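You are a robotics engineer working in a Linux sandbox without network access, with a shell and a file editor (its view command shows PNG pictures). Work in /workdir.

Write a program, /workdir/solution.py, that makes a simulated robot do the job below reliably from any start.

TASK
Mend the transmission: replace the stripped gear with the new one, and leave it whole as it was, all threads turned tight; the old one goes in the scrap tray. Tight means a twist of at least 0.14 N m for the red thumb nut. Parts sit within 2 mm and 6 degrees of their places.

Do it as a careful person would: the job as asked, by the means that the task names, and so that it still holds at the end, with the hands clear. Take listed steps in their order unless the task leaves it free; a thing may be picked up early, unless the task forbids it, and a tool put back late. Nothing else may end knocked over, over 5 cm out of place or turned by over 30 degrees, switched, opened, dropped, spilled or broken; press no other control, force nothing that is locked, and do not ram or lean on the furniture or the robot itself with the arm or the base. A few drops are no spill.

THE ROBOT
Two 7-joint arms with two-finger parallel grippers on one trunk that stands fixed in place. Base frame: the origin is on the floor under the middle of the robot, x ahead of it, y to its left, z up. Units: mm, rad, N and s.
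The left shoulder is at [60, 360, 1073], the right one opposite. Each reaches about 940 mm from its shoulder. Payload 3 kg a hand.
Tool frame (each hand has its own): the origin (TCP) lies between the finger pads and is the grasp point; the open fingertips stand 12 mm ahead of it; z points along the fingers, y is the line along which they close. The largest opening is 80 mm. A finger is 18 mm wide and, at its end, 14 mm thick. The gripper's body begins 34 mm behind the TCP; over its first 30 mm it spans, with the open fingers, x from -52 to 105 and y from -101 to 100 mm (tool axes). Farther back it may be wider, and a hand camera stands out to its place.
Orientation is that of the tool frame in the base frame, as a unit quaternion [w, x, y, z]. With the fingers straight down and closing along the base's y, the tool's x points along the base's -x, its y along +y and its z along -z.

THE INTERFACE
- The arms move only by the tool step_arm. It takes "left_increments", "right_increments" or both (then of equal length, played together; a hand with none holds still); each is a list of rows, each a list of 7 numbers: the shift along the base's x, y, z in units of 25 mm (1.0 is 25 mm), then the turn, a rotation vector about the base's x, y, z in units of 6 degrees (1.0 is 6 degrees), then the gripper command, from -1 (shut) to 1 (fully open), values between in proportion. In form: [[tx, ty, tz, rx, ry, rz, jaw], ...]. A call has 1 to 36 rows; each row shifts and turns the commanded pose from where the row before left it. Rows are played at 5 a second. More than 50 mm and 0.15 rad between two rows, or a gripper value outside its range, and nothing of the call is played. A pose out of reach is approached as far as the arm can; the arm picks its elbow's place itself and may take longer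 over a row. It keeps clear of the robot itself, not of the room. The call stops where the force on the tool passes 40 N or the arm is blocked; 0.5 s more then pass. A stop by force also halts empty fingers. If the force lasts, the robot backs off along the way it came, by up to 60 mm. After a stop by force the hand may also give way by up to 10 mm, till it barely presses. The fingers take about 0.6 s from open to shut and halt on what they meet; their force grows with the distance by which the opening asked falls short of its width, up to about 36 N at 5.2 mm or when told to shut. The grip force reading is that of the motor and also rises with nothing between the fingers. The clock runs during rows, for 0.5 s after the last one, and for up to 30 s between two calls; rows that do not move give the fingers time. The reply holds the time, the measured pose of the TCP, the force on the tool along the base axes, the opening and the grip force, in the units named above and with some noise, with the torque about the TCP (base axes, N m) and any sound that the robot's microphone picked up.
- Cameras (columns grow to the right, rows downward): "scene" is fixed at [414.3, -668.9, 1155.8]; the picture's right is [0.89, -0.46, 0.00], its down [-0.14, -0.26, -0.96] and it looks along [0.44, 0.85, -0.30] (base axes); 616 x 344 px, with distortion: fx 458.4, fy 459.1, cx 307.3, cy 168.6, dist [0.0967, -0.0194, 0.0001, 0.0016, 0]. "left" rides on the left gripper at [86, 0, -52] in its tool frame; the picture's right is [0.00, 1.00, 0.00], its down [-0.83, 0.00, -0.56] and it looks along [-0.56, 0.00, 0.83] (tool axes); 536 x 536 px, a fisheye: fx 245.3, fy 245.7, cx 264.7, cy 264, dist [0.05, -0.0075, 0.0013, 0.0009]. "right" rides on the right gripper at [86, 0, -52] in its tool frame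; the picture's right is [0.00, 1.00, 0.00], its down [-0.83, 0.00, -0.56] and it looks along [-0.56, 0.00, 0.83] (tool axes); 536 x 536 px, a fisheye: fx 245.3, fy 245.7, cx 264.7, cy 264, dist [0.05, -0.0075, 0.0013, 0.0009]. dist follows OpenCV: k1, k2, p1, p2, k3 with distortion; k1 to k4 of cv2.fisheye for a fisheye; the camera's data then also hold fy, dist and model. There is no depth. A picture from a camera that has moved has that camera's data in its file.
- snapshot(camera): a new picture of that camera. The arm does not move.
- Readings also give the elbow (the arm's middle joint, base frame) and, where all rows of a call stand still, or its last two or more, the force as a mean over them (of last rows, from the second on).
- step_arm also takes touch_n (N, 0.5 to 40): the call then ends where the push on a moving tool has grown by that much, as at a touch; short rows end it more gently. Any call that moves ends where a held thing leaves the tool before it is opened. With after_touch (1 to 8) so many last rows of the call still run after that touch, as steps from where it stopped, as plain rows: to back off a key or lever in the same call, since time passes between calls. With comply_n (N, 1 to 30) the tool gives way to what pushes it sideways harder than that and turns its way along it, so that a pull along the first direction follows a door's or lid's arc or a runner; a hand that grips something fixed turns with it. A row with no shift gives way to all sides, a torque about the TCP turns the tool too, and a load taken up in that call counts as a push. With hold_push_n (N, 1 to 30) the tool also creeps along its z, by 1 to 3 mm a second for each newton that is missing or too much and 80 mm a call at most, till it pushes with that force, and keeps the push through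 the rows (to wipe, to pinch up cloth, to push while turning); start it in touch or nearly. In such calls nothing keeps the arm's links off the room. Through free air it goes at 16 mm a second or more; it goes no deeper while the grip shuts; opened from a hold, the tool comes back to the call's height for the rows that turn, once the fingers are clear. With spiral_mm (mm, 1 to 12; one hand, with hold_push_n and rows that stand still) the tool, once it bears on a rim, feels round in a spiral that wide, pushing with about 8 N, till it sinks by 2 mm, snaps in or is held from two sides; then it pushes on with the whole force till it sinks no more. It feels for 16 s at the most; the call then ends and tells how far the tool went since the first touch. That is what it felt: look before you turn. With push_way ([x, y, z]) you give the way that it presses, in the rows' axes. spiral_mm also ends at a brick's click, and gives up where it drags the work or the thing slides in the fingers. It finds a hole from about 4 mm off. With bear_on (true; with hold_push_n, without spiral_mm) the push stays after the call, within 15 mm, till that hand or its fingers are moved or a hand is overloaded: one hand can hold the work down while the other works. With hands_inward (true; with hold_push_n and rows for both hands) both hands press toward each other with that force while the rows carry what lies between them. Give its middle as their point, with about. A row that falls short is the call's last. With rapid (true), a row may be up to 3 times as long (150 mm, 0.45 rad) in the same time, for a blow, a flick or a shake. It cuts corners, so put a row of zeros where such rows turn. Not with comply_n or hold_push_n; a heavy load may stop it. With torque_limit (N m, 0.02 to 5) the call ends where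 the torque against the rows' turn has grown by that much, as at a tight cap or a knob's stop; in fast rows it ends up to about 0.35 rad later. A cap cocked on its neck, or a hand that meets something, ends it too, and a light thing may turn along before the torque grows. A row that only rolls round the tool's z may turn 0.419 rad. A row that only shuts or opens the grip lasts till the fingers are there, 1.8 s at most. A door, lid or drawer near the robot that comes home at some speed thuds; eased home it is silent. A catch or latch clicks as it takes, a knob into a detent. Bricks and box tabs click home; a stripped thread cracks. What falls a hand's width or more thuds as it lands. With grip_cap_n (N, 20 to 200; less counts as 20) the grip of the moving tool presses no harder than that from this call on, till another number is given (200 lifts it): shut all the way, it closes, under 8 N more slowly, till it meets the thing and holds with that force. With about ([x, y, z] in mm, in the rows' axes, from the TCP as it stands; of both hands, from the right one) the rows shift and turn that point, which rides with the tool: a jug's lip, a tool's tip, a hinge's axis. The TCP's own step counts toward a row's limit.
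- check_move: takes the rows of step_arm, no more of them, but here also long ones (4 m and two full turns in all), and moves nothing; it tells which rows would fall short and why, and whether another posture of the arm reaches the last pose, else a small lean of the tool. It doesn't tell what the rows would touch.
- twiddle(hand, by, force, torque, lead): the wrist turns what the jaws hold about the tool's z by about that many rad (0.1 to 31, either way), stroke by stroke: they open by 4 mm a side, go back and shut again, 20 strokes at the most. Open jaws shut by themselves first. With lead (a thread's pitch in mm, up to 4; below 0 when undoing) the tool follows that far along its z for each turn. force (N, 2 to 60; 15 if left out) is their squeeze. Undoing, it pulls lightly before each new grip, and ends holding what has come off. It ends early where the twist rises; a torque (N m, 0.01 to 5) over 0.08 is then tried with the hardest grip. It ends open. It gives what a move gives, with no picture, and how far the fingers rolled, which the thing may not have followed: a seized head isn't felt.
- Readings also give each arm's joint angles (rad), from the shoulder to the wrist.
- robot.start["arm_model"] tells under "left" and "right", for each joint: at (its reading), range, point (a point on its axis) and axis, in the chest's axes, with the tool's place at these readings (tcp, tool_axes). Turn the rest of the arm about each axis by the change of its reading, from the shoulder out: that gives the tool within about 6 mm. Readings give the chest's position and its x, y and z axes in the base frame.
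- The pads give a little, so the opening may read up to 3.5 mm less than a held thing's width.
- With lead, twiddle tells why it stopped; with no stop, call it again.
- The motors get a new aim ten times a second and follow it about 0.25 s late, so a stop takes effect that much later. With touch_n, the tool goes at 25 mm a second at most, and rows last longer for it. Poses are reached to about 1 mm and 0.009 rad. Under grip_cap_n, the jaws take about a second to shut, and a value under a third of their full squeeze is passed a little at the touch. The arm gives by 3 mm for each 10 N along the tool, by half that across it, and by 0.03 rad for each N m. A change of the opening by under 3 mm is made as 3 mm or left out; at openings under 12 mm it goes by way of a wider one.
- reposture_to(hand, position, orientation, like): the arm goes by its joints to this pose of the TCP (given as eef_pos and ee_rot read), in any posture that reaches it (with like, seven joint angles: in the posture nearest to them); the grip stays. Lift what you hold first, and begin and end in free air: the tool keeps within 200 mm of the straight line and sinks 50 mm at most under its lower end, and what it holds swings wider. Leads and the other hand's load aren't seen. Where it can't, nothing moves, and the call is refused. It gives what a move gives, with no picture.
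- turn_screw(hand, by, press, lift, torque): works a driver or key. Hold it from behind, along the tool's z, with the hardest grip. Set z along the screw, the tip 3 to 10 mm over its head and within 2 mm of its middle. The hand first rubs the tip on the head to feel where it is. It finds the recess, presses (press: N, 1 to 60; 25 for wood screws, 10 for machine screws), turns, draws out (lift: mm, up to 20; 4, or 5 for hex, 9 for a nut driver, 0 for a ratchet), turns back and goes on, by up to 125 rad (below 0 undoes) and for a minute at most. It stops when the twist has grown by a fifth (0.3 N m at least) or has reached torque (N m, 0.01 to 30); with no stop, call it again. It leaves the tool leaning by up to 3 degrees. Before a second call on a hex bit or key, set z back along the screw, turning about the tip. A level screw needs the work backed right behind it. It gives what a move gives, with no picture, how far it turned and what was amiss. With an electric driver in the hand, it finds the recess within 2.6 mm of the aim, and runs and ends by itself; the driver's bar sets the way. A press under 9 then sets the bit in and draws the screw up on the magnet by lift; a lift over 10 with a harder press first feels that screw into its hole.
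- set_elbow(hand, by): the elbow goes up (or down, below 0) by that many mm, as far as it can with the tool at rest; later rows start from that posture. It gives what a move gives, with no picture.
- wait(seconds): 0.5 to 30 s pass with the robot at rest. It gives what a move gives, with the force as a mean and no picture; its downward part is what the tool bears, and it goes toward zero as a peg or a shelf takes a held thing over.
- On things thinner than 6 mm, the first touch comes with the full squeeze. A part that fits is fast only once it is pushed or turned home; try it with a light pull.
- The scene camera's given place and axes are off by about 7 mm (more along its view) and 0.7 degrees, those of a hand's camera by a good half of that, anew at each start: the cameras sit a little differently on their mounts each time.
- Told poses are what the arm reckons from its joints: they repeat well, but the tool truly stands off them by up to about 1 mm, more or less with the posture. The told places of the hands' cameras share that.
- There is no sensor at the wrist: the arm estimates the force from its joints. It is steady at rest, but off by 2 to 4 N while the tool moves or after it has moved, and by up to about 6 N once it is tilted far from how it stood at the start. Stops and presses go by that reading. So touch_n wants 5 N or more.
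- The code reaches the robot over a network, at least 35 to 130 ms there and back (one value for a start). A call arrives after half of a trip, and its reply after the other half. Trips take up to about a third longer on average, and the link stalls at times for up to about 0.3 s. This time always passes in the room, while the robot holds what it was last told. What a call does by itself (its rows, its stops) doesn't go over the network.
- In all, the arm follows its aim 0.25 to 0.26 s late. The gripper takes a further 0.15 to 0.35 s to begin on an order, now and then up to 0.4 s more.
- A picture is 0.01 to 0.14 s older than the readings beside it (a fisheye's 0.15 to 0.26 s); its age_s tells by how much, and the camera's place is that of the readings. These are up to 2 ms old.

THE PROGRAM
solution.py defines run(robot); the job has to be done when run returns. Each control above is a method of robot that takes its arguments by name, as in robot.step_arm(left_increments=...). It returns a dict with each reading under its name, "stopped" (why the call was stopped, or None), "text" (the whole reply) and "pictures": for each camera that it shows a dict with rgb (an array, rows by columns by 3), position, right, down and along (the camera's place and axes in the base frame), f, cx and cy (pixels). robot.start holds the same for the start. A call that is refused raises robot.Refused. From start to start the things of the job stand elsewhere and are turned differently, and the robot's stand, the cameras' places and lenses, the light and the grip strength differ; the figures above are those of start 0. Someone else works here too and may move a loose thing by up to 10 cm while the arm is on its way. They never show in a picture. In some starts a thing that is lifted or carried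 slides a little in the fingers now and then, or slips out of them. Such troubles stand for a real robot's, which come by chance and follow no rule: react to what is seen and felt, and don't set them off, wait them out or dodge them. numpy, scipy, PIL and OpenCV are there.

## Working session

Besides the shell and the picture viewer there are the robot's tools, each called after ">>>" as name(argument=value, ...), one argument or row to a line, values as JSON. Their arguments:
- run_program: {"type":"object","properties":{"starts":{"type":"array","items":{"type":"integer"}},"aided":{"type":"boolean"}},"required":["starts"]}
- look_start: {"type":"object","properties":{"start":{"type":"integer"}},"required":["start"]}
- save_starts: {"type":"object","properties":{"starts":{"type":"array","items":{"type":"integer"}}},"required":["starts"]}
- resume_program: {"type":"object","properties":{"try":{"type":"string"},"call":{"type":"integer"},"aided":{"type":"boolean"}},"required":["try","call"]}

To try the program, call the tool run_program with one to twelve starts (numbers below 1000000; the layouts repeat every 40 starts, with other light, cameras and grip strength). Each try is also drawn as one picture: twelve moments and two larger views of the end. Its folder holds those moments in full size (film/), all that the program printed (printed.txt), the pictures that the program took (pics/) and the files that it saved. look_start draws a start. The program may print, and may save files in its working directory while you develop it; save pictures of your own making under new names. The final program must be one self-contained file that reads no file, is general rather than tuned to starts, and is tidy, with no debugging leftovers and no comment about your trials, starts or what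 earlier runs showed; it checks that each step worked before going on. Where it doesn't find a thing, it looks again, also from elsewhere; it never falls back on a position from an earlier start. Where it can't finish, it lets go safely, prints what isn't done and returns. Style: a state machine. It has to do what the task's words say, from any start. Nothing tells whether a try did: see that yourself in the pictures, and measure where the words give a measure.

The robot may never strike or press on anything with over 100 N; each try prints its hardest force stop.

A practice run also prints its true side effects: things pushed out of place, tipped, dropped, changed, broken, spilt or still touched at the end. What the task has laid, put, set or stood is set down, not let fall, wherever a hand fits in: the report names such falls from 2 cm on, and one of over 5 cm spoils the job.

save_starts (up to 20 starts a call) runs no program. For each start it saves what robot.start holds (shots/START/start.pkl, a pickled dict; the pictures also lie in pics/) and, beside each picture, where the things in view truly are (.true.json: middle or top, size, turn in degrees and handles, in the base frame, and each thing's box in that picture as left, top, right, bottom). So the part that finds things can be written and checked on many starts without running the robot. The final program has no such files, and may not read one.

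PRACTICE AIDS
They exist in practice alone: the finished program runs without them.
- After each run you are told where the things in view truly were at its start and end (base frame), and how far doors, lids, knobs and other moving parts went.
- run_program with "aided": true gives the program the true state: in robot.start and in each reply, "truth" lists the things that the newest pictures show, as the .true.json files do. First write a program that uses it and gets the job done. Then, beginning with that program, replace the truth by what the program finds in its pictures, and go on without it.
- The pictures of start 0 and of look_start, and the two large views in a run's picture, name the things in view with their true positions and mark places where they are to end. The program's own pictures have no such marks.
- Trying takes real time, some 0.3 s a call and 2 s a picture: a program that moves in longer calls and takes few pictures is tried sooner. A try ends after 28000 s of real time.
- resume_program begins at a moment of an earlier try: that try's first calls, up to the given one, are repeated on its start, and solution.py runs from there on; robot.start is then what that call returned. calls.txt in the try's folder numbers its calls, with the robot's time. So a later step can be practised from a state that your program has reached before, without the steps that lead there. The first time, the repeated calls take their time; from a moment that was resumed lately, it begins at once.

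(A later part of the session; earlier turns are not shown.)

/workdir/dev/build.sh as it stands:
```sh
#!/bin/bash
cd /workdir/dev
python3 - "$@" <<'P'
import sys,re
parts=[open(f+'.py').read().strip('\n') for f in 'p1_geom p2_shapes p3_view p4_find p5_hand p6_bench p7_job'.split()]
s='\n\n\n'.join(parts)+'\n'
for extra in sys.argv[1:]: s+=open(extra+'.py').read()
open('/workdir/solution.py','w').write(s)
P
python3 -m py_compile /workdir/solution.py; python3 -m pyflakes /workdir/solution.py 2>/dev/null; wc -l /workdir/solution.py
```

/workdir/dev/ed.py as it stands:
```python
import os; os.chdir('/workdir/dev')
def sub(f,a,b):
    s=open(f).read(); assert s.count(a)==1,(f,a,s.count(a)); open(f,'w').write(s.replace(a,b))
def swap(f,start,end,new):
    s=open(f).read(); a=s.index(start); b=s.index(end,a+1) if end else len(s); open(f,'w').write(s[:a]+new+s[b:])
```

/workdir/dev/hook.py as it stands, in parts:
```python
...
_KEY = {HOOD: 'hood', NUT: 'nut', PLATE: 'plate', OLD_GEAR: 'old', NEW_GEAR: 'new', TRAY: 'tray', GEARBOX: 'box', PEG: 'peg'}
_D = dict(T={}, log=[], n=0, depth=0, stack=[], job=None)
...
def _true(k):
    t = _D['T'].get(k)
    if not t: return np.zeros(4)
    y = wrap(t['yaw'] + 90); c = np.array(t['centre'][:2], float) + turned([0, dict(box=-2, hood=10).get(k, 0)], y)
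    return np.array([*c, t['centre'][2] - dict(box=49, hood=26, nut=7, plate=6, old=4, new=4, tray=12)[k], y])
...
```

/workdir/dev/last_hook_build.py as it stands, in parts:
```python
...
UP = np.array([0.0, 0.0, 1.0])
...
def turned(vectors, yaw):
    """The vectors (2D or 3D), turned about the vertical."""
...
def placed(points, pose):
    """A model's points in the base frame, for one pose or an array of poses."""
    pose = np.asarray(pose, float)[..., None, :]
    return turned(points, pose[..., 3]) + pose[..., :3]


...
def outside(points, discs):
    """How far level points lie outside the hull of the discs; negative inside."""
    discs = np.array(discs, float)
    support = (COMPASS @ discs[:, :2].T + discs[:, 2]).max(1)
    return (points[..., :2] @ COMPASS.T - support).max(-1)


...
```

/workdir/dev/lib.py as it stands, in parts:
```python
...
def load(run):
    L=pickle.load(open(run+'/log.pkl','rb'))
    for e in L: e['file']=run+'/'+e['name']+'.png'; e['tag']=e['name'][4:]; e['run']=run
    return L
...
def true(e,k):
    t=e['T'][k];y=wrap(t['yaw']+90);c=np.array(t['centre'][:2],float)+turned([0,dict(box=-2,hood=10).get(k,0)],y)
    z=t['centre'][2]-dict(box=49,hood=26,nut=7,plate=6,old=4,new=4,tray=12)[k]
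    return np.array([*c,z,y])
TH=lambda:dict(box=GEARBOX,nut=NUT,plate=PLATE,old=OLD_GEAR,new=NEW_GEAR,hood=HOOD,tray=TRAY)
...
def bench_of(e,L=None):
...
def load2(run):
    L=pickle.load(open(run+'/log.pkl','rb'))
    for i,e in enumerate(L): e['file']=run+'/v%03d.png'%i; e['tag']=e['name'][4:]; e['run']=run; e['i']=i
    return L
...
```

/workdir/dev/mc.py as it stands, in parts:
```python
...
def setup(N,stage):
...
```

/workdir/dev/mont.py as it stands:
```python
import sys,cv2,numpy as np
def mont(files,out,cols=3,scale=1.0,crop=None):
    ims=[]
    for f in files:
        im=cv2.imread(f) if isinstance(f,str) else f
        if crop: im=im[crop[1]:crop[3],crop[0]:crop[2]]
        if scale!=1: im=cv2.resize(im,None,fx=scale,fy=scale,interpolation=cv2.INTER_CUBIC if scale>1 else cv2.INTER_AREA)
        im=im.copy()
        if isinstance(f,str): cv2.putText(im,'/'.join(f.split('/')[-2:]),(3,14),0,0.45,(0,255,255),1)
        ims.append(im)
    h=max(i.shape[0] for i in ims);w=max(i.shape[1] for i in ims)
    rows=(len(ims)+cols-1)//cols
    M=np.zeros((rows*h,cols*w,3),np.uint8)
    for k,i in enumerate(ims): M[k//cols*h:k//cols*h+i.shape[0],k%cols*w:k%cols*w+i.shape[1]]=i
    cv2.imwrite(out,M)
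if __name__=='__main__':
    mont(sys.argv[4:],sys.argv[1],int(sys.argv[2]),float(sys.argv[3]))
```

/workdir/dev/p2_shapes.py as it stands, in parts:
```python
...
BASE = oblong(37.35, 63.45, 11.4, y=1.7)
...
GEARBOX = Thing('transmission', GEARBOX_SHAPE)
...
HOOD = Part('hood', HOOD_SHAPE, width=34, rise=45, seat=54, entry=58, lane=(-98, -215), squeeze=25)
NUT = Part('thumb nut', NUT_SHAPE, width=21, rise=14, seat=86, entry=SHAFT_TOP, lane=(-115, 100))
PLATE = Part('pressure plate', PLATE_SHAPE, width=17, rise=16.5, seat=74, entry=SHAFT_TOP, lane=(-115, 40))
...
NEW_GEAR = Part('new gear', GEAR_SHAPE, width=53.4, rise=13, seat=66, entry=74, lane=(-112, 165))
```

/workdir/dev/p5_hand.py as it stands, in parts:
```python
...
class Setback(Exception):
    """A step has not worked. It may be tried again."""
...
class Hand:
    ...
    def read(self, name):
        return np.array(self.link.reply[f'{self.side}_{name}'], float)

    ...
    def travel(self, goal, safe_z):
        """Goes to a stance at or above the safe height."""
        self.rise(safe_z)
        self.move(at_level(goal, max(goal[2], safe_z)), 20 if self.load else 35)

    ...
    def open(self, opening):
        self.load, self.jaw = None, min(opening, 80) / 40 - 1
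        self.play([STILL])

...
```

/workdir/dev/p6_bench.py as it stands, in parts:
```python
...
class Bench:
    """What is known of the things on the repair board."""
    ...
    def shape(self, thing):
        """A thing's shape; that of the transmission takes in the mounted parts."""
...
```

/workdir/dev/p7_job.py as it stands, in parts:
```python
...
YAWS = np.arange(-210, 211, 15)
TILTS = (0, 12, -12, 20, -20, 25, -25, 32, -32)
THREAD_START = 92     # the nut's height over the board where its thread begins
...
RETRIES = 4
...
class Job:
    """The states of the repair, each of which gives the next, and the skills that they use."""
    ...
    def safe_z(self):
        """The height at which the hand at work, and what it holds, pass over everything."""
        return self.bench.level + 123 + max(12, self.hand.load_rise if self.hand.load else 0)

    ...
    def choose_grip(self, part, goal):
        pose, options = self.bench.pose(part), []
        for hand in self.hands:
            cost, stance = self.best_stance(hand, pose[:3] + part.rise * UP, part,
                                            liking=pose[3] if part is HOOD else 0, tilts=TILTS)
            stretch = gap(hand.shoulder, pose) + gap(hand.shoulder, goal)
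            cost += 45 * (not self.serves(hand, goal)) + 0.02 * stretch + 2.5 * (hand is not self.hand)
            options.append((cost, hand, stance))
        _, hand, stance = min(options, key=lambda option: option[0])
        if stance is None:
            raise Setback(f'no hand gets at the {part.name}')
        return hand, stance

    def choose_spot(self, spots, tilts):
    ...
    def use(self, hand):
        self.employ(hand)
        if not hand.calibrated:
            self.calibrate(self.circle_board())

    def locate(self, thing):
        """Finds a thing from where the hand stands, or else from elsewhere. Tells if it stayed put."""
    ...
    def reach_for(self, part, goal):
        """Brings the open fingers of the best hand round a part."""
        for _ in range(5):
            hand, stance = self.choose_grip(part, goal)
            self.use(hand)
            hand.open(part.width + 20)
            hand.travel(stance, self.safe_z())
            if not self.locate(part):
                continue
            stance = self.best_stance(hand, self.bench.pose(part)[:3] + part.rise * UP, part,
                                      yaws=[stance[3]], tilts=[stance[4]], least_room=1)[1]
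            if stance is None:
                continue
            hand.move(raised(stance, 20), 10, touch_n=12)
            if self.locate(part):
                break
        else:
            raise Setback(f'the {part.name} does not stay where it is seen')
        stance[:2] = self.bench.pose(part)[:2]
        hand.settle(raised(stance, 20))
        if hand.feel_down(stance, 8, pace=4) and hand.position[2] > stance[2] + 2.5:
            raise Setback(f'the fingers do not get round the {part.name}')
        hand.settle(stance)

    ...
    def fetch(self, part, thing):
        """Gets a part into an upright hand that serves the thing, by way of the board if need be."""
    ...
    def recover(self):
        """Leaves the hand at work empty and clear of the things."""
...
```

```bash
cd /workdir; cat > dev/t41.py <<'P'
exec(open('dev/mc.py').read().split("if __name__")[0])
T0=TILTS
for N in ((735,-50),(785,-50)):
  for part in (PLATE,NUT,NEW_GEAR,HOOD):
    print(N,part.name)
    for ang in (90,120,140,160,180,210,240,270):
        row=[]
        for d in range(44,110,6):
            job=setup(N,part);B=job.bench
            p=B.places[GEARBOX]+np.r_[turned([d,0],ang),0,0];B.places[part]=p
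            sk=placed(part.shape.skin,p)
            if outside(sk[:,:2]-N,BASE).min()<-1: row.append('   .   ');continue
            TILTS=T0+(40,-40,48,-48)
            try: h,s=job.choose_grip(part,B.places[GEARBOX][:3]+98*UP); row.append('%4d/%-2d'%(s[3],abs(s[4])))
            except Setback: row.append('   X   ')
        print('%4d'%ang,' '.join(row))
P
time python3 dev/t41.py
```

```text
(735, -50) pressure plate
  90    .       .       .       .       .       .       .     -75/12  -60/12  -60/12  -75/12
 120    .       .       .       .       .       .       .       .     -45/12  -45/12  -30/12
 140    .       .       .       .       .     -30/12  -30/12  -30/12  -30/12  -30/12  -30/0 
 160    .       .       .     150/40  -15/20  -30/12  -15/12  -15/12  -15/12  -15/0   -15/0 
 180    .       .     195/40    0/25    0/20    0/12    0/12    0/12    0/12    0/0     0/0 
 210    .       .       .       .      15/20   15/12   15/12   15/12   15/12   30/0    30/0 
 240    .       .       .       .       .       .       .      60/12 -135/25 -135/25 -135/20
 270    .       .       .       .       .       .     -75/32  -75/32   60/20  120/20  120/12
(735, -50) thumb nut
  90    .       .       .       .       .       .     -90/12  -90/12  -75/12  -60/12  -75/12
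 120    .       .       .       .       .       .     -45/12  -45/12  -45/12  -45/12  -30/12
 140    .       .       .       X     -15/25  -15/20  -30/12  -30/12  -30/12  -30/12  -30/0 
 160    .       X     180/40  -15/25  -15/20  -15/12  -15/12  -15/12  -15/12  -15/0   -15/0 
 180    .       X     180/40    0/25    0/20    0/12    0/12    0/12    0/12    0/0     0/0 
 210    .       .       X      15/25   15/20   15/12   15/12   15/12   15/12   30/0    30/0 
 240    .       .       .       .       .       .      60/20   60/12 -135/25 -135/25    X   
 270    .       .       .       .       .       X     -75/32  -75/32   60/20   60/12  120/12
(735, -50) new gear
  90    .       .       .       .       .       .       .       .       X       X       X   
 120    .       .       .       .       .       .       .       .       .     105/20  105/20
 140    .       .       .       .       .       .     -30/12  -30/12  -15/12  -15/12    0/12
 160    .       .       .       .       0/20  -15/12  -15/12  -15/12  -15/12  -15/0   -15/0 
 180    .       .       .       0/20    0/20    0/12    0/12  -15/12  -15/12  -30/12  -30/12
 210    .       .       .       .       .      15/20   15/12   15/12   15/12   30/0    30/0 
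 240    .       .       .       .       .       .       .       .    -135/25 -135/25    X   
 270    .       .       .       .       .       .       .     -75/32  -60/32  -60/32  120/12
(735, -50) hood
  90    .       .       .       .       .       .       .       .       .       .       .   
 120    .       .       .       .       .       .       .       .       .       .       .   
 140    .       .       .       .       .       .       .       .     -30/0   -30/0   -15/0 
 160    .       .       .       .       .       .     -15/0   -30/0   -15/0     0/0     0/0 
 180    .       .       .       .       .       0/0     0/0     0/0     0/0     0/0     0/0 
 210    .       .       .       .       .       .       .      30/0    30/0    15/0     0/0 
 240    .       .       .       .       .       .       .       .       .       .      45/0 
 270    .       .       .       .       .       .       .       .       .      60/0    90/0 
(785, -50) pressure plate
  90    .       .       .       .       .       .       .     -75/12  -75/12  -60/12  -75/12
 120    .       .       .       .       .       .       .       .     -45/12  -45/12  -30/12
 140    .       .       .       .       .     -30/12  -30/12  -30/12  -30/12  -30/12  -30/0 
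 160    .       .       .     150/40  -15/20  -30/12  -15/12  -15/12  -15/12  -15/0   -15/0 
 180    .       .     195/40    0/25    0/20    0/12    0/12    0/12    0/12    0/0     0/0 
 210    .       .       .       .      15/20   15/12   15/12   15/12   15/12   30/0    30/0 
 240    .       .       .       .       .       .       .      60/12    X       X       X   
 270    .       .       .       .       .       .     -75/32  -75/32   60/20  120/20  120/12
(785, -50) thumb nut
  90    .       .       .       .       .       .     -90/12  -90/12  -75/12  -60/12  -75/12
 120    .       .       .       .       .       .     -45/12  -45/12  -45/12  -45/12  -30/12
 140    .       .       .       X     -15/25  -15/20  -30/12  -30/12  -30/12  -30/12  -30/0 
 160    .       X     180/40  -15/25  -15/20  -15/12  -15/12  -15/12  -15/12  -15/0   -15/0 
 180    .       X     180/40    0/25    0/20    0/12    0/12    0/12    0/12    0/0     0/0 
 210    .       .       X      15/25   15/20   15/12   15/12   15/12   15/12   30/0    30/0 
 240    .       .       .       .       .       .      60/20   60/12    X       X       X   
 270    .       .       .       .       .       X     -75/32  -75/32   60/20   60/12  120/12
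(785, -50) new gear
  90    .       .       .       .       .       .       .       .       X       X       X   
 120    .       .       .       .       .       .       .       .       .     120/20  -15/20
 140    .       .       .       .       .       .     -30/12  -30/12  -15/12  -15/12    0/12
 160    .       .       .       .       0/20  -15/12  -15/12  -15/12  -15/12  -15/0   -15/0 
 180    .       .       .       0/20    0/20    0/12    0/12  -15/12  -15/12  -30/12  -30/12
 210    .       .       .       .       .      15/20   15/12   15/12   15/12   30/0    30/0 
 240    .       .       .       .       .       .       .       .       X       X       X   
 270    .       .       .       .       .       .       .     -75/32  -60/32  -60/32  120/12
(785, -50) hood
  90    .       .       .       .       .       .       .       .       .       .       .   
 120    .       .       .       .       .       .       .       .       .       .       .   
 140    .       .       .       .       .       .       .       .     -30/0   -30/0   -15/0 
 160    .       .       .       .       .       .     -15/0   -30/0   -15/0     0/0     0/0 
 180    .       .       .       .       .       0/0     0/0     0/0     0/0     0/0     0/0 
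 210    .       .       .       .       .       .       .      30/0    30/0    15/0     0/0 
 240    .       .       .       .       .       .       .       .       .       .      45/0 
 270    .       .       .       .       .       .       .       .       .      60/0    90/0 
real	2m29.448s
user	2m25.942s
sys	0m1.839s
```

```bash
cd /workdir; python3 - <<'P'
import sys; sys.path.insert(0,'dev')
from ed import *
sub('p7_job.py',"""        _, hand, stance = min(options, key=lambda option: option[0])
        if stance is None:
            raise Setback(f'no hand gets at the {part.name}')
        return hand, stance
""","""        return min(options, key=lambda option: option[0])[1:]
""")
sub('p7_job.py',"""            hand, stance = self.choose_grip(part, goal)
            self.use(hand)
""","""            hand, stance = self.choose_grip(part, goal)
            if stance is None:
                if self.locate(part):
                    raise Setback(f'no hand gets at the {part.name}')
                continue
            self.use(hand)
""")
sub('p7_job.py',"TILTS = (0, 12, -12, 20, -20, 25, -25, 32, -32)","TILTS = (0, 12, -12, 20, -20, 25, -25, 32, -32, 40, -40)")
P
grep -n "> plate_on\|> nut_on\|> hood_on\|> gear_in" runs/052_start206/log.txt
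cat > dev/mkinj.py <<'P'
# usage: mkinj.py run call part d1,d2,...   -> dev/inject.py
import sys
exec(open('/workdir/dev/lib.py').read())
run_,call,part,ds=sys.argv[1],int(sys.argv[2]),sys.argv[3],sys.argv[4]
L=[e for e in load2('runs/'+run_) if e['call']<=call]
e=L[-1];B,_=bench_of(dict(e,pos=np.zeros(3)))
fix={x['side']:list(map(float,x['fix'])) for x in L}
K={v:k for k,v in TH().items()};lv=float(e['board'][2])
places={K[t]:[float(p[0]),float(p[1]),float(p[2]-748+lv),float(p[3])] for t,p in B.places.items()}
places['peg']=[*map(float,true(L[0],'new')[:2]),lv,0]
open('dev/inject.py','w').write('''

_PICKLE=%r
def run(robot):
    start=_pk.load(open(_PICKLE,'rb'))
    class R:
        Refused=robot.Refused
        def __getattr__(s,n): return getattr(robot,n)
    r=R(); r.start={**start,**robot.start}
    job=_D['job']=Job(r); TH={v:k for k,v in _KEY.items()}
    b=job.bench=Bench(np.array(%r)); b.places={TH[k]:np.array(p) for k,p in %r.items()}; b.mounted={TH[k]:TH[k].seat for k in %r}
    for h in job.hands:
        if h.side in %r: h.correction,h.calibrated=np.array(%r[h.side]),True
        h.jaw=h.opening/40-1
        if h.side==%r: job.hand=h
    part=TH[%r]
    def grab():
        for i in range(RETRIES+1):
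            try:
                job.recover(); job.fetch(part,GEARBOX); return True
            except Setback as s: print('   ',s)
    try:
        for d in [%s,None]:
            if not grab() or d is None: break
            h=job.hand; box=b.places[GEARBOX]; st=h.stance
            st[:2]=box[:2]+turned([d,0],160 if part is not HOOD else 245); st[2]=job.safe_z()
            h.travel(st,st[2])
            for jaw in (min(1,(part.width+8)/40-1),)*2+(-1,):
                job.link.call('step_arm',**{h.side+'_increments':[[0]*6+[jaw]]*2})
            job.link.call('snapshot',camera=h.side)
            print('drop',d,(_true(_KEY[part])-_true('box'))[:3],'tilt',_D['T'][_KEY[part]]['tilt'])
    finally: _pk.dump(_D['log'], open('log.pkl', 'wb'))
'''%('/workdir/'+sorted(glob.glob('shots/*/start.pkl'))[0],list(map(float,e['board'])),places,[K[t] for t in B.mounted],list(fix),fix,e['side'],part,ds))
P
sed -n 1,3p runs/052_start206/calls.txt; python3 - <<'P'
import pickle,glob
for f in sorted(glob.glob('/workdir/shots/*/start.pkl'))[:3]:
    s=pickle.load(open(f,'rb')); print(f,s['chest position'],s['arm_model']['right']['point'][0])
P
```

```text
61:194   464  > gear_in
77:231   517  > plate_on
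93:269   565  > nut_on
122:341   811  > hood_on
1 1.4 s step_arm
2 3.8 s step_arm
3 4.8 s wait
/workdir/shots/0/start.pkl [-0.0, -0.1, 1073.1] [60.0, -360.0, 0.0]
/workdir/shots/1/start.pkl [-0.1, 0.0, 1072.9] [60.0, -360.0, 0.0]
/workdir/shots/10/start.pkl [0.1, 0.2, 1073.0] [60.0, -360.0, 0.0]
```

```bash
cd /workdir; python3 - <<'P'
s=open('dev/mkinj.py').read()
s=s.replace("_PICKLE=%r","_START=%r").replace("    start=_pk.load(open(_PICKLE,'rb'))\n","    start=_START\n")
s=s.replace("'/workdir/'+sorted(glob.glob('shots/*/start.pkl'))[0]","{k:v for k,v in pickle.load(open('shots/0/start.pkl','rb')).items() if k in('arm_model','chest position')}")
open('dev/mkinj.py','w').write(s)
P
python3 dev/mkinj.py 052_start206 231 plate 66,56,50,44,36,28,20,12,5 && dev/build.sh hook inject; tail -28 solution.py | cut -c1-200
```

```text
1463 /workdir/solution.py
    start=_START
    class R:
        Refused=robot.Refused
        def __getattr__(s,n): return getattr(robot,n)
    r=R(); r.start={**start,**robot.start}
    job=_D['job']=Job(r); TH={v:k for k,v in _KEY.items()}
    b=job.bench=Bench(np.array([790.0452033398255, -50.11015316149938, 748.0, -0.09823467614984664])); b.places={TH[k]:np.array(p) for k,p in {'box': [784.0, -47.0, 748.0, 0.0], 'nut': [669.0, 52.0, 7
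    for h in job.hands:
        if h.side in ['right', 'left']: h.correction,h.calibrated=np.array({'right': [-0.7696611483410155, -0.53609623858192, -5.600633501516681, -0.6295844122671042, 0.3452143313439351, 0.21973716298
        h.jaw=h.opening/40-1
        if h.side=='right': job.hand=h
    part=TH['plate']
    def grab():
        for i in range(RETRIES+1):
            try:
                job.recover(); job.fetch(part,GEARBOX); return True
            except Setback as s: print('   ',s)
    try:
        for d in [66,56,50,44,36,28,20,12,5,None]:
            if not grab() or d is None: break
            h=job.hand; box=b.places[GEARBOX]; st=h.stance
            st[:2]=box[:2]+turned([d,0],160 if part is not HOOD else 245); st[2]=job.safe_z()
            h.travel(st,st[2])
            for jaw in (min(1,(part.width+8)/40-1),)*2+(-1,):
                job.link.call('step_arm',**{h.side+'_increments':[[0]*6+[jaw]]*2})
            job.link.call('snapshot',camera=h.side)
            print('drop',d,(_true(_KEY[part])-_true('box'))[:3],'tilt',_D['T'][_KEY[part]]['tilt'])
    finally: _pk.dump(_D['log'], open('log.pkl', 'wb'))
```

>>> resume_program(
  try="052_start206",
  call=231,
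  aided=true,
)

```text
start 206: the program ran to its end; ended at 663 s after 108 calls; force stops 0; side effects: none; picture: runs/053_start206/film.png
truly, at the start (base frame, mm): new gear middle [800.0, -230.0, 759.0], turned -90.0 degrees; pressure plate middle [785.0, -50.0, 828.0], turned -90.0 degrees; red thumb nut middle [785.0, -50.0, 841.0], turned -90.0 degrees; clear gear hood middle [785.0, -60.0, 828.0], turned -90.0 degrees; stripped gear middle [785.0, -50.0, 818.0], turned -90.0 degrees; spur scrap top [800.0, 145.0, 752.0], turned -90.0 degrees; scrap tray middle [800.0, 145.0, 760.0], turned -90.0 degrees; transmission middle [785.0, -48.0, 797.0], turned -90.0 degrees
truly, at the end (base frame, mm): new gear middle [784.0, -47.0, 818.0], turned -152.0 degrees; pressure plate middle [734.0, -28.0, 757.0], turned -56.0 degrees; red thumb nut middle [669.0, 52.0, 755.0], turned 170.0 degrees; clear gear hood middle [687.0, -275.0, 774.0], turned -90.0 degrees; stripped gear middle [799.0, 146.0, 756.0], turned 165.0 degrees; spur scrap top [800.0, 145.0, 752.0], turned -90.0 degrees; transmission middle [784.0, -45.0, 797.0], turned -90.0 degrees; repair board middle [790.0, -50.0, 753.0], turned -90.0 degrees; scrap tray middle [800.0, 145.0, 760.0], turned -90.0 degrees; transmission leaflet middle [1085.0, -125.0, 873.0], turned -92.0 degrees
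drop 66 [-62.  23.   0.] tilt 0
drop 56 [-50.  19.   3.] tilt 10
    no hand gets at the pressure plate
    no hand gets at the pressure plate
    no hand gets at the pressure plate
    no hand gets at the pressure plate
    no hand gets at the pressure plate
```

```bash
cd /workdir; python3 - <<'P'
s=open('dev/mkinj.py').read()
s=s.replace("""            job.link.call('snapshot',camera=h.side)
""","""            job.link.call('step_arm',**{h.side+'_increments':[[1,-.35,0,0,0,0,-1]]})
            job.link.call('snapshot',camera=h.side)
""")
open('dev/mkinj.py','w').write(s)
P
python3 dev/mkinj.py 052_start206 231 plate 74,70,66,63,61 && dev/build.sh hook inject
```

```text
1464 /workdir/solution.py
```

>>> resume_program(
  try="052_start206",
  call=231,
  aided=true,
)

```text
start 206: the program ran to its end; ended at 896 s after 281 calls; force stops 0; side effects: spur plate is still touched; picture: runs/054_start206/film.png
truly, at the start (base frame, mm): new gear middle [800.0, -230.0, 759.0], turned -90.0 degrees; pressure plate middle [785.0, -50.0, 828.0], turned -90.0 degrees; red thumb nut middle [785.0, -50.0, 841.0], turned -90.0 degrees; clear gear hood middle [785.0, -60.0, 828.0], turned -90.0 degrees; stripped gear middle [785.0, -50.0, 818.0], turned -90.0 degrees; spur scrap top [800.0, 145.0, 752.0], turned -90.0 degrees; scrap tray middle [800.0, 145.0, 760.0], turned -90.0 degrees; transmission middle [785.0, -48.0, 797.0], turned -90.0 degrees
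truly, at the end (base frame, mm): new gear middle [784.0, -47.0, 818.0], turned -152.0 degrees; pressure plate middle [670.0, -6.0, 878.0], turned 50.0 degrees; red thumb nut middle [669.0, 52.0, 755.0], turned 170.0 degrees; clear gear hood middle [687.0, -275.0, 774.0], turned -90.0 degrees; stripped gear middle [799.0, 146.0, 756.0], turned 165.0 degrees; spur scrap top [800.0, 145.0, 752.0], turned -90.0 degrees; transmission middle [784.0, -45.0, 797.0], turned -90.0 degrees; repair board middle [790.0, -50.0, 753.0], turned -90.0 degrees; scrap tray middle [800.0, 145.0, 760.0], turned -90.0 degrees; transmission leaflet middle [1085.0, -125.0, 873.0], turned -92.0 degrees
drop 74 [-70.  26.   0.] tilt 0
drop 70 [-66.  24.   0.] tilt 0
drop 66 [-61.  24.   0.] tilt 0
drop 63 [-60.  22.   0.] tilt 0
drop 61 [-58.  21.   0.] tilt 0
```

```bash
cd /workdir; grep "at right\|at left\|search\|SETBACK\|height\|TRUTH" runs/054_start206/log.txt | cut -c1-170
```

```text
 16   537   at right [668.6  -7.5 764.3   0.3  -0.2] part-tcp [  0.4  -0.5 -16.3]
 28   550     search plate 130 True [713.8 -21.1 748.    3. ] pic 3
 42   567   at right [715.9 -20.6 766.1 -14.8 -12.1] part-tcp [ -1.9  -0.4 -18.1]
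 70   606   at right [667.4  -6.6 764.8  -0.2   0.1] part-tcp [  0.6  -0.4 -16.8]
 82   619     search plate 130 True [717.3 -22.4 748.   18.1] pic 11
 94   635   at right [719.  -22.8 766.5 -29.9 -12.1] part-tcp [ -1.   -0.2 -18.5]
122   673   at right [668.5  -6.2 764.4   0.2   0.2] part-tcp [  0.5  -0.8 -16.4]
134   686     search plate 130 True [722.2 -22.8 748.   47.6] pic 19
148   705   at right [723.9 -22.8 767.1 -30.  -20.2] part-tcp [ -0.9  -0.2 -19.1]
176   743   at right [668.4  -6.7 763.8  -0.1   0.1] part-tcp [ -0.4  -0.3 -15.8]
188   756     search plate 130 True [723.6 -25.2 748.   78.1] pic 27
202   774   at right [725.6 -26.2 767.2 -30.1 -20.1] part-tcp [ -1.6   1.2 -19.2]
230   813   at right [666.6  -6.3 764.8  -0.3  -0.5] part-tcp [  0.4  -0.7 -16.8]
242   827     search plate 130 True [725.1 -26.  748.  108.2] pic 35
254   847   at right [725.1 -25.  767.4 150.   40. ] part-tcp [  0.9  -1.  -19.4]
278   891   at right [671.1  -6.4 764.5   0.1  -0.3] part-tcp [ -0.1  -0.6 -16.5]
```

```bash
cd /workdir; python3 dev/mkinj.py 052_start206 269 nut 90,72,64,60,57 && dev/build.sh hook inject
```

```text
1464 /workdir/solution.py
```

>>> resume_program(
  try="052_start206",
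  call=269,
  aided=true,
)

```text
start 206: the program ran to its end; ended at 943 s after 277 calls; force stops 0; side effects: spur nut is still touched; picture: runs/055_start206/film.png
truly, at the start (base frame, mm): new gear middle [800.0, -230.0, 759.0], turned -90.0 degrees; pressure plate middle [785.0, -50.0, 828.0], turned -90.0 degrees; red thumb nut middle [785.0, -50.0, 841.0], turned -90.0 degrees; clear gear hood middle [785.0, -60.0, 828.0], turned -90.0 degrees; stripped gear middle [785.0, -50.0, 818.0], turned -90.0 degrees; spur scrap top [800.0, 145.0, 752.0], turned -90.0 degrees; scrap tray middle [800.0, 145.0, 760.0], turned -90.0 degrees; transmission middle [785.0, -48.0, 797.0], turned -90.0 degrees
truly, at the end (base frame, mm): new gear middle [784.0, -47.0, 818.0], turned -152.0 degrees; pressure plate middle [784.0, -48.0, 828.0], turned -87.0 degrees; red thumb nut middle [668.0, 53.0, 878.0], turned -154.0 degrees; clear gear hood middle [687.0, -275.0, 774.0], turned -90.0 degrees; stripped gear middle [799.0, 146.0, 756.0], turned 165.0 degrees; spur scrap top [800.0, 145.0, 752.0], turned -90.0 degrees; transmission middle [784.0, -45.0, 797.0], turned -90.0 degrees; scrap tray middle [800.0, 145.0, 760.0], turned -90.0 degrees; repair board middle [790.0, -50.0, 753.0], turned -90.0 degrees
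drop 90 [-85.  30.   0.] tilt 0
drop 72 [-67.  25.   0.] tilt 0
drop 64 [-60.  21.   0.] tilt 0
drop 60 [-56.  21.   0.] tilt 0
drop 57 [-53.  20.   0.] tilt 0
```

```bash
cd /workdir; grep "at right\|at left\|search\|SETBACK\|height\|TRUTH" runs/055_start206/log.txt | cut -c1-170
```

```text
 13   581   at right [669.3  52.6 762.2  -0.1   0.1] part-tcp [ -0.3  -0.6 -14.2]
 27   598     search nut 130 True [ 698.7  -16.2  748.  -100. ] pic 3
 41   615   at right [698.8 -16.  763.9 -14.8 -11.9] part-tcp [  0.2  -1.  -15.9]
 67   651   at right [669.4  54.2 761.7   0.1   0.2] part-tcp [  0.6  -0.2 -13.7]
 79   665     search nut 130 True [716.8 -21.8 748.  -84.9] pic 11
 93   682   at right [715.6 -21.5 763.8 -15.  -12.2] part-tcp [  1.4  -0.5 -15.8]
118   718   at right [669.   54.2 762.9  -0.5  -0. ] part-tcp [  1.   -1.2 -14.9]
130   731     search nut 130 True [724.6 -26.4 748.  -69.8] pic 19
143   748   at right [723.2 -25.  764.9 -15.1 -24.9] part-tcp [  0.8  -1.  -16.9]
168   786   at right [670.5  53.5 761.7  -0.3  -0.2] part-tcp [  0.5  -0.5 -13.7]
180   800     search nut 130 True [728.  -25.7 748.  -55.3] pic 27
194   817   at right [726.6 -24.5 765.5 -15.  -24.9] part-tcp [  1.4  -1.5 -17.5]
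220   855   at right [670.6  53.5 762.8  -0.3  -0.3] part-tcp [  0.4   0.5 -14.8]
232   869     search nut 130 True [731.3 -26.8 748.  -40.2] pic 35
246   892   at right [730.9 -26.8 765.2 179.8  40.2] part-tcp [  0.1  -0.2 -17.2]
274   938   at right [667.4  53.2 761.6  -0.5  -0.2] part-tcp [  0.6   0.8 -13.6]
```

```bash
cd /workdir; dev/build.sh; grep -n "open(\|pickle\|truth\|imwrite\|_D\b" solution.py | grep -v "hand.open\|self.open\|def open"; awk 'length>120' solution.py | wc -l; grep -n "#" solution.py | grep -v "^[0-9]*:# ---" | cut -c1-170; md5sum solution.py
```

```text
1353 /workdir/solution.py
0
107:FINGERTIP = 12.3  # ahead of the TCP
115:    side: int = ALL      # the side, seen from the camera, on which it shows
116:    tint: tuple = ANY    # how the colour inside differs from that outside
117:    step: float = 2.0    # mm between its points
118:    blur: float = 1.0    # how soft it is, in pixels
119:    run: float = 1.6     # pixels along it that are averaged to either side
128:        self.period = period                   # it looks the same when turned by this; 0 if round
129:        self.grain = grain                     # mm between the places that a search tries
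130:        self.faint = 0.05 if clear else 0.15   # the contrast to be expected of its edges
131:        self.sure = sure                       # the shares of its edges that must agree, and must show
203:    width: float          # across the place where it is gripped
204:    rise: float           # of that place over its underside
205:    seat: float           # of its underside over the board, when it is mounted
206:    entry: float          # likewise, where it meets what guides it there
207:    lane: tuple           # where it is laid aside: from the shaft, with y toward the other arm
208:    squeeze: float = 200  # the grip's cap in N
707:        self.places = {}   # the poses of the things that stand or lie by themselves
826:THREAD_START = 92     # the nut's height over the board where its thread begins
828:HOOD_ON_CATCH = 55.4  # the hood's height over the board before it is pressed home
829:SNUG = 0.1            # N m; the transmission bears this much without being held
830:TIGHT = 0.15          # N m; a little over what the task asks
858:    # Choosing a hand and its stance
910:    # Looking
974:    # Handling
1161:    # The states
1306:    # After a setback
b8110999ca6db985ab9a41f0b037fb0e  solution.py
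```

>>> run_program(
  starts=[1004,1017,1018,1021,1023,1025,1026,1030,1033,1034,1038,1039],
)

```text
start 1004: the program ran to its end; ended at 902 s after 380 calls; force stops 0; side effects: none; picture: runs/056_start1004/film.png
truly, at the start (base frame, mm): new gear middle [800.0, -230.0, 759.0], turned -90.0 degrees; pressure plate middle [785.0, -50.0, 828.0], turned -90.0 degrees; red thumb nut middle [785.0, -50.0, 841.0], turned -90.0 degrees; clear gear hood middle [785.0, -60.0, 828.0], turned -90.0 degrees; stripped gear middle [785.0, -50.0, 818.0], turned -90.0 degrees; spur scrap top [800.0, 145.0, 752.0], turned -90.0 degrees; transmission middle [785.0, -48.0, 797.0], turned -90.0 degrees; scrap tray middle [800.0, 145.0, 760.0], turned -90.0 degrees
truly, at the end (base frame, mm): new gear middle [785.0, -49.0, 818.0], turned -150.0 degrees; pressure plate middle [785.0, -49.0, 828.0], turned -92.0 degrees; red thumb nut middle [785.0, -49.0, 841.0], turned 95.0 degrees; clear gear hood middle [785.0, -58.0, 828.0], turned -88.0 degrees; stripped gear middle [800.0, 144.0, 756.0], turned 168.0 degrees; spur scrap top [800.0, 145.0, 752.0], turned -90.0 degrees
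The transmission is mended, and the stripped gear is in the scrap tray.

start 1017: the program ran to its end; ended at 881 s after 390 calls; force stops 0; side effects: none; picture: runs/056_start1017/film.png
truly, at the start (base frame, mm): new gear middle [800.0, -230.0, 759.0], turned -90.0 degrees; pressure plate middle [785.0, -50.0, 828.0], turned -90.0 degrees; red thumb nut middle [785.0, -50.0, 841.0], turned -90.0 degrees; clear gear hood middle [785.0, -60.0, 828.0], turned -90.0 degrees; stripped gear middle [785.0, -50.0, 818.0], turned -90.0 degrees; spur scrap top [800.0, 145.0, 752.0], turned -90.0 degrees; scrap tray middle [800.0, 145.0, 760.0], turned -90.0 degrees; transmission middle [785.0, -48.0, 797.0], turned -90.0 degrees
truly, at the end (base frame, mm): new gear middle [783.0, -50.0, 818.0], turned -151.0 degrees; pressure plate middle [783.0, -50.0, 828.0], turned -100.0 degrees; red thumb nut middle [783.0, -50.0, 841.0], turned 101.0 degrees; clear gear hood middle [783.0, -60.0, 828.0], turned -89.0 degrees; stripped gear middle [800.0, 145.0, 756.0], turned -119.0 degrees; spur scrap top [800.0, 145.0, 752.0], turned -90.0 degrees
The transmission is mended, and the stripped gear is in the scrap tray.

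start 1018: the program ran to its end; ended at 905 s after 374 calls; force stops 0; side effects: none; picture: runs/056_start1018/film.png
truly, at the start (base frame, mm): new gear middle [750.0, -230.0, 759.0], turned -90.0 degrees; pressure plate middle [735.0, -50.0, 828.0], turned -90.0 degrees; red thumb nut middle [735.0, -50.0, 841.0], turned -90.0 degrees; clear gear hood middle [735.0, -60.0, 828.0], turned -90.0 degrees; stripped gear middle [735.0, -50.0, 818.0], turned -90.0 degrees; spur scrap top [750.0, 145.0, 752.0], turned -90.0 degrees; transmission middle [735.0, -48.0, 797.0], turned -90.0 degrees; repair board middle [740.0, -50.0, 753.0], turned -90.0 degrees; scrap tray middle [750.0, 145.0, 760.0], turned -90.0 degrees
truly, at the end (base frame, mm): new gear middle [736.0, -50.0, 818.0], turned -156.0 degrees; pressure plate middle [736.0, -50.0, 828.0], turned -98.0 degrees; red thumb nut middle [736.0, -50.0, 841.0], turned 107.0 degrees; clear gear hood middle [735.0, -59.0, 828.0], turned -94.0 degrees; stripped gear middle [749.0, 146.0, 756.0], turned -47.0 degrees; spur scrap top [750.0, 145.0, 752.0], turned -90.0 degrees
The transmission is mended, and the stripped gear is in the scrap tray.

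start 1021: the program ran to its end; ended at 841 s after 368 calls; force stops 0; side effects: none; picture: runs/056_start1021/film.png
truly, at the start (base frame, mm): new gear middle [750.0, -230.0, 759.0], turned -90.0 degrees; pressure plate middle [735.0, -50.0, 828.0], turned -90.0 degrees; red thumb nut middle [735.0, -50.0, 841.0], turned -90.0 degrees; clear gear hood middle [735.0, -60.0, 828.0], turned -90.0 degrees; stripped gear middle [735.0, -50.0, 818.0], turned -90.0 degrees; spur scrap top [750.0, 145.0, 752.0], turned -90.0 degrees; scrap tray middle [750.0, 145.0, 760.0], turned -90.0 degrees; transmission middle [735.0, -48.0, 797.0], turned -90.0 degrees; repair board middle [740.0, -50.0, 753.0], turned -90.0 degrees
truly, at the end (base frame, mm): new gear middle [735.0, -50.0, 818.0], turned -150.0 degrees; pressure plate middle [735.0, -50.0, 828.0], turned -107.0 degrees; red thumb nut middle [735.0, -50.0, 841.0], turned 118.0 degrees; clear gear hood middle [735.0, -59.0, 828.0], turned -90.0 degrees; stripped gear middle [750.0, 145.0, 756.0], turned -44.0 degrees; spur scrap top [750.0, 145.0, 752.0], turned -90.0 degrees
The transmission is mended, and the stripped gear is in the scrap tray.

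start 1023: the program ran to its end; ended at 898 s after 398 calls; force stops 0; side effects: none; picture: runs/056_start1023/film.png
truly, at the start (base frame, mm): new gear middle [750.0, -180.0, 759.0], turned -90.0 degrees; pressure plate middle [735.0, 0.0, 828.0], turned -90.0 degrees; red thumb nut middle [735.0, 0.0, 841.0], turned -90.0 degrees; clear gear hood middle [735.0, -10.0, 828.0], turned -90.0 degrees; stripped gear middle [735.0, 0.0, 818.0], turned -90.0 degrees; spur scrap top [750.0, 195.0, 752.0], turned -90.0 degrees; scrap tray middle [750.0, 195.0, 760.0], turned -90.0 degrees; transmission middle [735.0, 2.0, 797.0], turned -90.0 degrees; repair board middle [740.0, 0.0, 753.0], turned -90.0 degrees
truly, at the end (base frame, mm): new gear middle [734.0, 3.0, 818.0], turned -152.0 degrees; pressure plate middle [734.0, 2.0, 828.0], turned -92.0 degrees; red thumb nut middle [733.0, 2.0, 841.0], turned 114.0 degrees; clear gear hood middle [733.0, -7.0, 828.0], turned -90.0 degrees; stripped gear middle [748.0, 195.0, 756.0], turned -45.0 degrees; spur scrap top [750.0, 195.0, 752.0], turned -90.0 degrees
While fitting the new gear: the new gear has slipped out of the fingers.
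The transmission is mended, and the stripped gear is in the scrap tray.

start 1025: the program ran to its end; ended at 922 s after 428 calls; force stops 0; side effects: none; picture: runs/056_start1025/film.png
truly, at the start (base frame, mm): new gear middle [800.0, -280.0, 759.0], turned -90.0 degrees; pressure plate middle [785.0, -100.0, 828.0], turned -90.0 degrees; red thumb nut middle [785.0, -100.0, 841.0], turned -90.0 degrees; clear gear hood middle [785.0, -110.0, 828.0], turned -90.0 degrees; stripped gear middle [785.0, -100.0, 818.0], turned -90.0 degrees; spur scrap top [800.0, 95.0, 752.0], turned -90.0 degrees; scrap tray middle [800.0, 95.0, 760.0], turned -90.0 degrees; transmission middle [785.0, -98.0, 797.0], turned -90.0 degrees
truly, at the end (base frame, mm): new gear middle [784.0, -99.0, 818.0], turned -153.0 degrees; pressure plate middle [784.0, -99.0, 828.0], turned -94.0 degrees; red thumb nut middle [784.0, -99.0, 841.0], turned 99.0 degrees; clear gear hood middle [784.0, -109.0, 828.0], turned -91.0 degrees; stripped gear middle [800.0, 94.0, 756.0], turned 166.0 degrees; spur scrap top [800.0, 95.0, 752.0], turned -90.0 degrees
While taking off the hood: the hood has slipped out of the fingers.
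While fitting the hood: the hood has slipped out of the fingers.
The transmission is mended, and the stripped gear is in the scrap tray.

start 1026: the program ran to its end; ended at 881 s after 384 calls; force stops 0; side effects: none; picture: runs/056_start1026/film.png
truly, at the start (base frame, mm): new gear middle [800.0, -280.0, 759.0], turned -90.0 degrees; pressure plate middle [785.0, -100.0, 828.0], turned -90.0 degrees; red thumb nut middle [785.0, -100.0, 841.0], turned -90.0 degrees; clear gear hood middle [785.0, -110.0, 828.0], turned -90.0 degrees; stripped gear middle [785.0, -100.0, 818.0], turned -90.0 degrees; spur scrap top [800.0, 95.0, 752.0], turned -90.0 degrees; scrap tray middle [800.0, 95.0, 760.0], turned -90.0 degrees; transmission middle [785.0, -98.0, 797.0], turned -90.0 degrees
truly, at the end (base frame, mm): new gear middle [785.0, -99.0, 818.0], turned -152.0 degrees; pressure plate middle [785.0, -99.0, 828.0], turned -94.0 degrees; red thumb nut middle [785.0, -100.0, 841.0], turned 99.0 degrees; clear gear hood middle [785.0, -109.0, 828.0], turned -91.0 degrees; stripped gear middle [799.0, 96.0, 756.0], turned 166.0 degrees; spur scrap top [800.0, 95.0, 752.0], turned -90.0 degrees
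The transmission is mended, and the stripped gear is in the scrap tray.

start 1030: the program ran to its end; ended at 871 s after 393 calls; force stops 0; side effects: none; picture: runs/056_start1030/film.png
truly, at the start (base frame, mm): new gear middle [750.0, -280.0, 759.0], turned -90.0 degrees; pressure plate middle [735.0, -100.0, 828.0], turned -90.0 degrees; red thumb nut middle [735.0, -100.0, 841.0], turned -90.0 degrees; clear gear hood middle [735.0, -110.0, 828.0], turned -90.0 degrees; stripped gear middle [735.0, -100.0, 818.0], turned -90.0 degrees; spur scrap top [750.0, 95.0, 752.0], turned -90.0 degrees; scrap tray middle [750.0, 95.0, 760.0], turned -90.0 degrees; transmission middle [735.0, -98.0, 797.0], turned -90.0 degrees; repair board middle [740.0, -100.0, 753.0], turned -90.0 degrees
truly, at the end (base frame, mm): new gear middle [735.0, -95.0, 818.0], turned -155.0 degrees; pressure plate middle [735.0, -95.0, 828.0], turned -80.0 degrees; red thumb nut middle [734.0, -95.0, 841.0], turned 124.0 degrees; clear gear hood middle [734.0, -105.0, 828.0], turned -93.0 degrees; stripped gear middle [749.0, 93.0, 756.0], turned 92.0 degrees; spur scrap top [750.0, 95.0, 752.0], turned -90.0 degrees
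The transmission is mended, and the stripped gear is in the scrap tray.

start 1033: the program ran to its end; ended at 882 s after 381 calls; force stops 0; side effects: none; picture: runs/056_start1033/film.png
truly, at the start (base frame, mm): new gear middle [750.0, -280.0, 759.0], turned -90.0 degrees; pressure plate middle [735.0, -100.0, 828.0], turned -90.0 degrees; red thumb nut middle [735.0, -100.0, 841.0], turned -90.0 degrees; clear gear hood middle [735.0, -110.0, 828.0], turned -90.0 degrees; stripped gear middle [735.0, -100.0, 818.0], turned -90.0 degrees; spur scrap top [750.0, 95.0, 752.0], turned -90.0 degrees; scrap tray middle [750.0, 95.0, 760.0], turned -90.0 degrees; transmission middle [735.0, -98.0, 797.0], turned -90.0 degrees; repair board middle [740.0, -100.0, 753.0], turned -90.0 degrees
truly, at the end (base frame, mm): new gear middle [735.0, -101.0, 818.0], turned -152.0 degrees; pressure plate middle [735.0, -101.0, 828.0], turned -93.0 degrees; red thumb nut middle [735.0, -101.0, 841.0], turned 113.0 degrees; clear gear hood middle [735.0, -110.0, 828.0], turned -91.0 degrees; stripped gear middle [747.0, 92.0, 756.0], turned 165.0 degrees; spur scrap top [750.0, 95.0, 752.0], turned -90.0 degrees
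The transmission is mended, and the stripped gear is in the scrap tray.

start 1034: the program ran to its end; ended at 835 s after 355 calls; force stops 0; side effects: none; picture: runs/056_start1034/film.png
truly, at the start (base frame, mm): new gear middle [750.0, -230.0, 759.0], turned -90.0 degrees; pressure plate middle [735.0, -50.0, 828.0], turned -90.0 degrees; red thumb nut middle [735.0, -50.0, 841.0], turned -90.0 degrees; clear gear hood middle [735.0, -60.0, 828.0], turned -90.0 degrees; stripped gear middle [735.0, -50.0, 818.0], turned -90.0 degrees; spur scrap top [750.0, 145.0, 752.0], turned -90.0 degrees; scrap tray middle [750.0, 145.0, 760.0], turned -90.0 degrees; transmission middle [735.0, -48.0, 797.0], turned -90.0 degrees
truly, at the end (base frame, mm): new gear middle [735.0, -50.0, 818.0], turned -153.0 degrees; pressure plate middle [736.0, -50.0, 828.0], turned -94.0 degrees; red thumb nut middle [735.0, -50.0, 841.0], turned 124.0 degrees; clear gear hood middle [735.0, -60.0, 828.0], turned -91.0 degrees; stripped gear middle [751.0, 145.0, 756.0], turned -45.0 degrees; spur scrap top [750.0, 145.0, 752.0], turned -90.0 degrees
The transmission is mended, and the stripped gear is in the scrap tray.

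start 1038: the program ran to its end; ended at 901 s after 399 calls; force stops 0; side effects: none; picture: runs/056_start1038/film.png
truly, at the start (base frame, mm): new gear middle [750.0, -280.0, 759.0], turned -90.0 degrees; pressure plate middle [735.0, -100.0, 828.0], turned -90.0 degrees; red thumb nut middle [735.0, -100.0, 841.0], turned -90.0 degrees; clear gear hood middle [735.0, -110.0, 828.0], turned -90.0 degrees; stripped gear middle [735.0, -100.0, 818.0], turned -90.0 degrees; spur scrap top [750.0, 95.0, 752.0], turned -90.0 degrees; scrap tray middle [750.0, 95.0, 760.0], turned -90.0 degrees; transmission middle [735.0, -98.0, 797.0], turned -90.0 degrees; repair board middle [740.0, -100.0, 753.0], turned -90.0 degrees
truly, at the end (base frame, mm): new gear middle [735.0, -101.0, 818.0], turned -152.0 degrees; pressure plate middle [736.0, -101.0, 828.0], turned -90.0 degrees; red thumb nut middle [735.0, -101.0, 841.0], turned 122.0 degrees; clear gear hood middle [735.0, -110.0, 828.0], turned -91.0 degrees; stripped gear middle [750.0, 96.0, 756.0], turned 165.0 degrees; spur scrap top [750.0, 95.0, 752.0], turned -90.0 degrees
The transmission is mended, and the stripped gear is in the scrap tray.

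start 1039: the program ran to its end; ended at 887 s after 383 calls; force stops 0; side effects: none; picture: runs/056_start1039/film.png
truly, at the start (base frame, mm): new gear middle [750.0, -230.0, 759.0], turned -90.0 degrees; pressure plate middle [735.0, -50.0, 828.0], turned -90.0 degrees; red thumb nut middle [735.0, -50.0, 841.0], turned -90.0 degrees; clear gear hood middle [735.0, -60.0, 828.0], turned -90.0 degrees; stripped gear middle [735.0, -50.0, 818.0], turned -90.0 degrees; spur scrap top [750.0, 145.0, 752.0], turned -90.0 degrees; scrap tray middle [750.0, 145.0, 760.0], turned -90.0 degrees; transmission middle [735.0, -48.0, 797.0], turned -90.0 degrees; repair board middle [740.0, -50.0, 753.0], turned -90.0 degrees
truly, at the end (base frame, mm): new gear middle [734.0, -50.0, 818.0], turned -151.0 degrees; pressure plate middle [734.0, -50.0, 828.0], turned -96.0 degrees; red thumb nut middle [734.0, -50.0, 841.0], turned 109.0 degrees; clear gear hood middle [734.0, -59.0, 828.0], turned -92.0 degrees; stripped gear middle [750.0, 144.0, 756.0], turned 15.0 degrees; spur scrap top [750.0, 145.0, 752.0], turned -90.0 degrees
The transmission is mended, and the stripped gear is in the scrap tray.
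```

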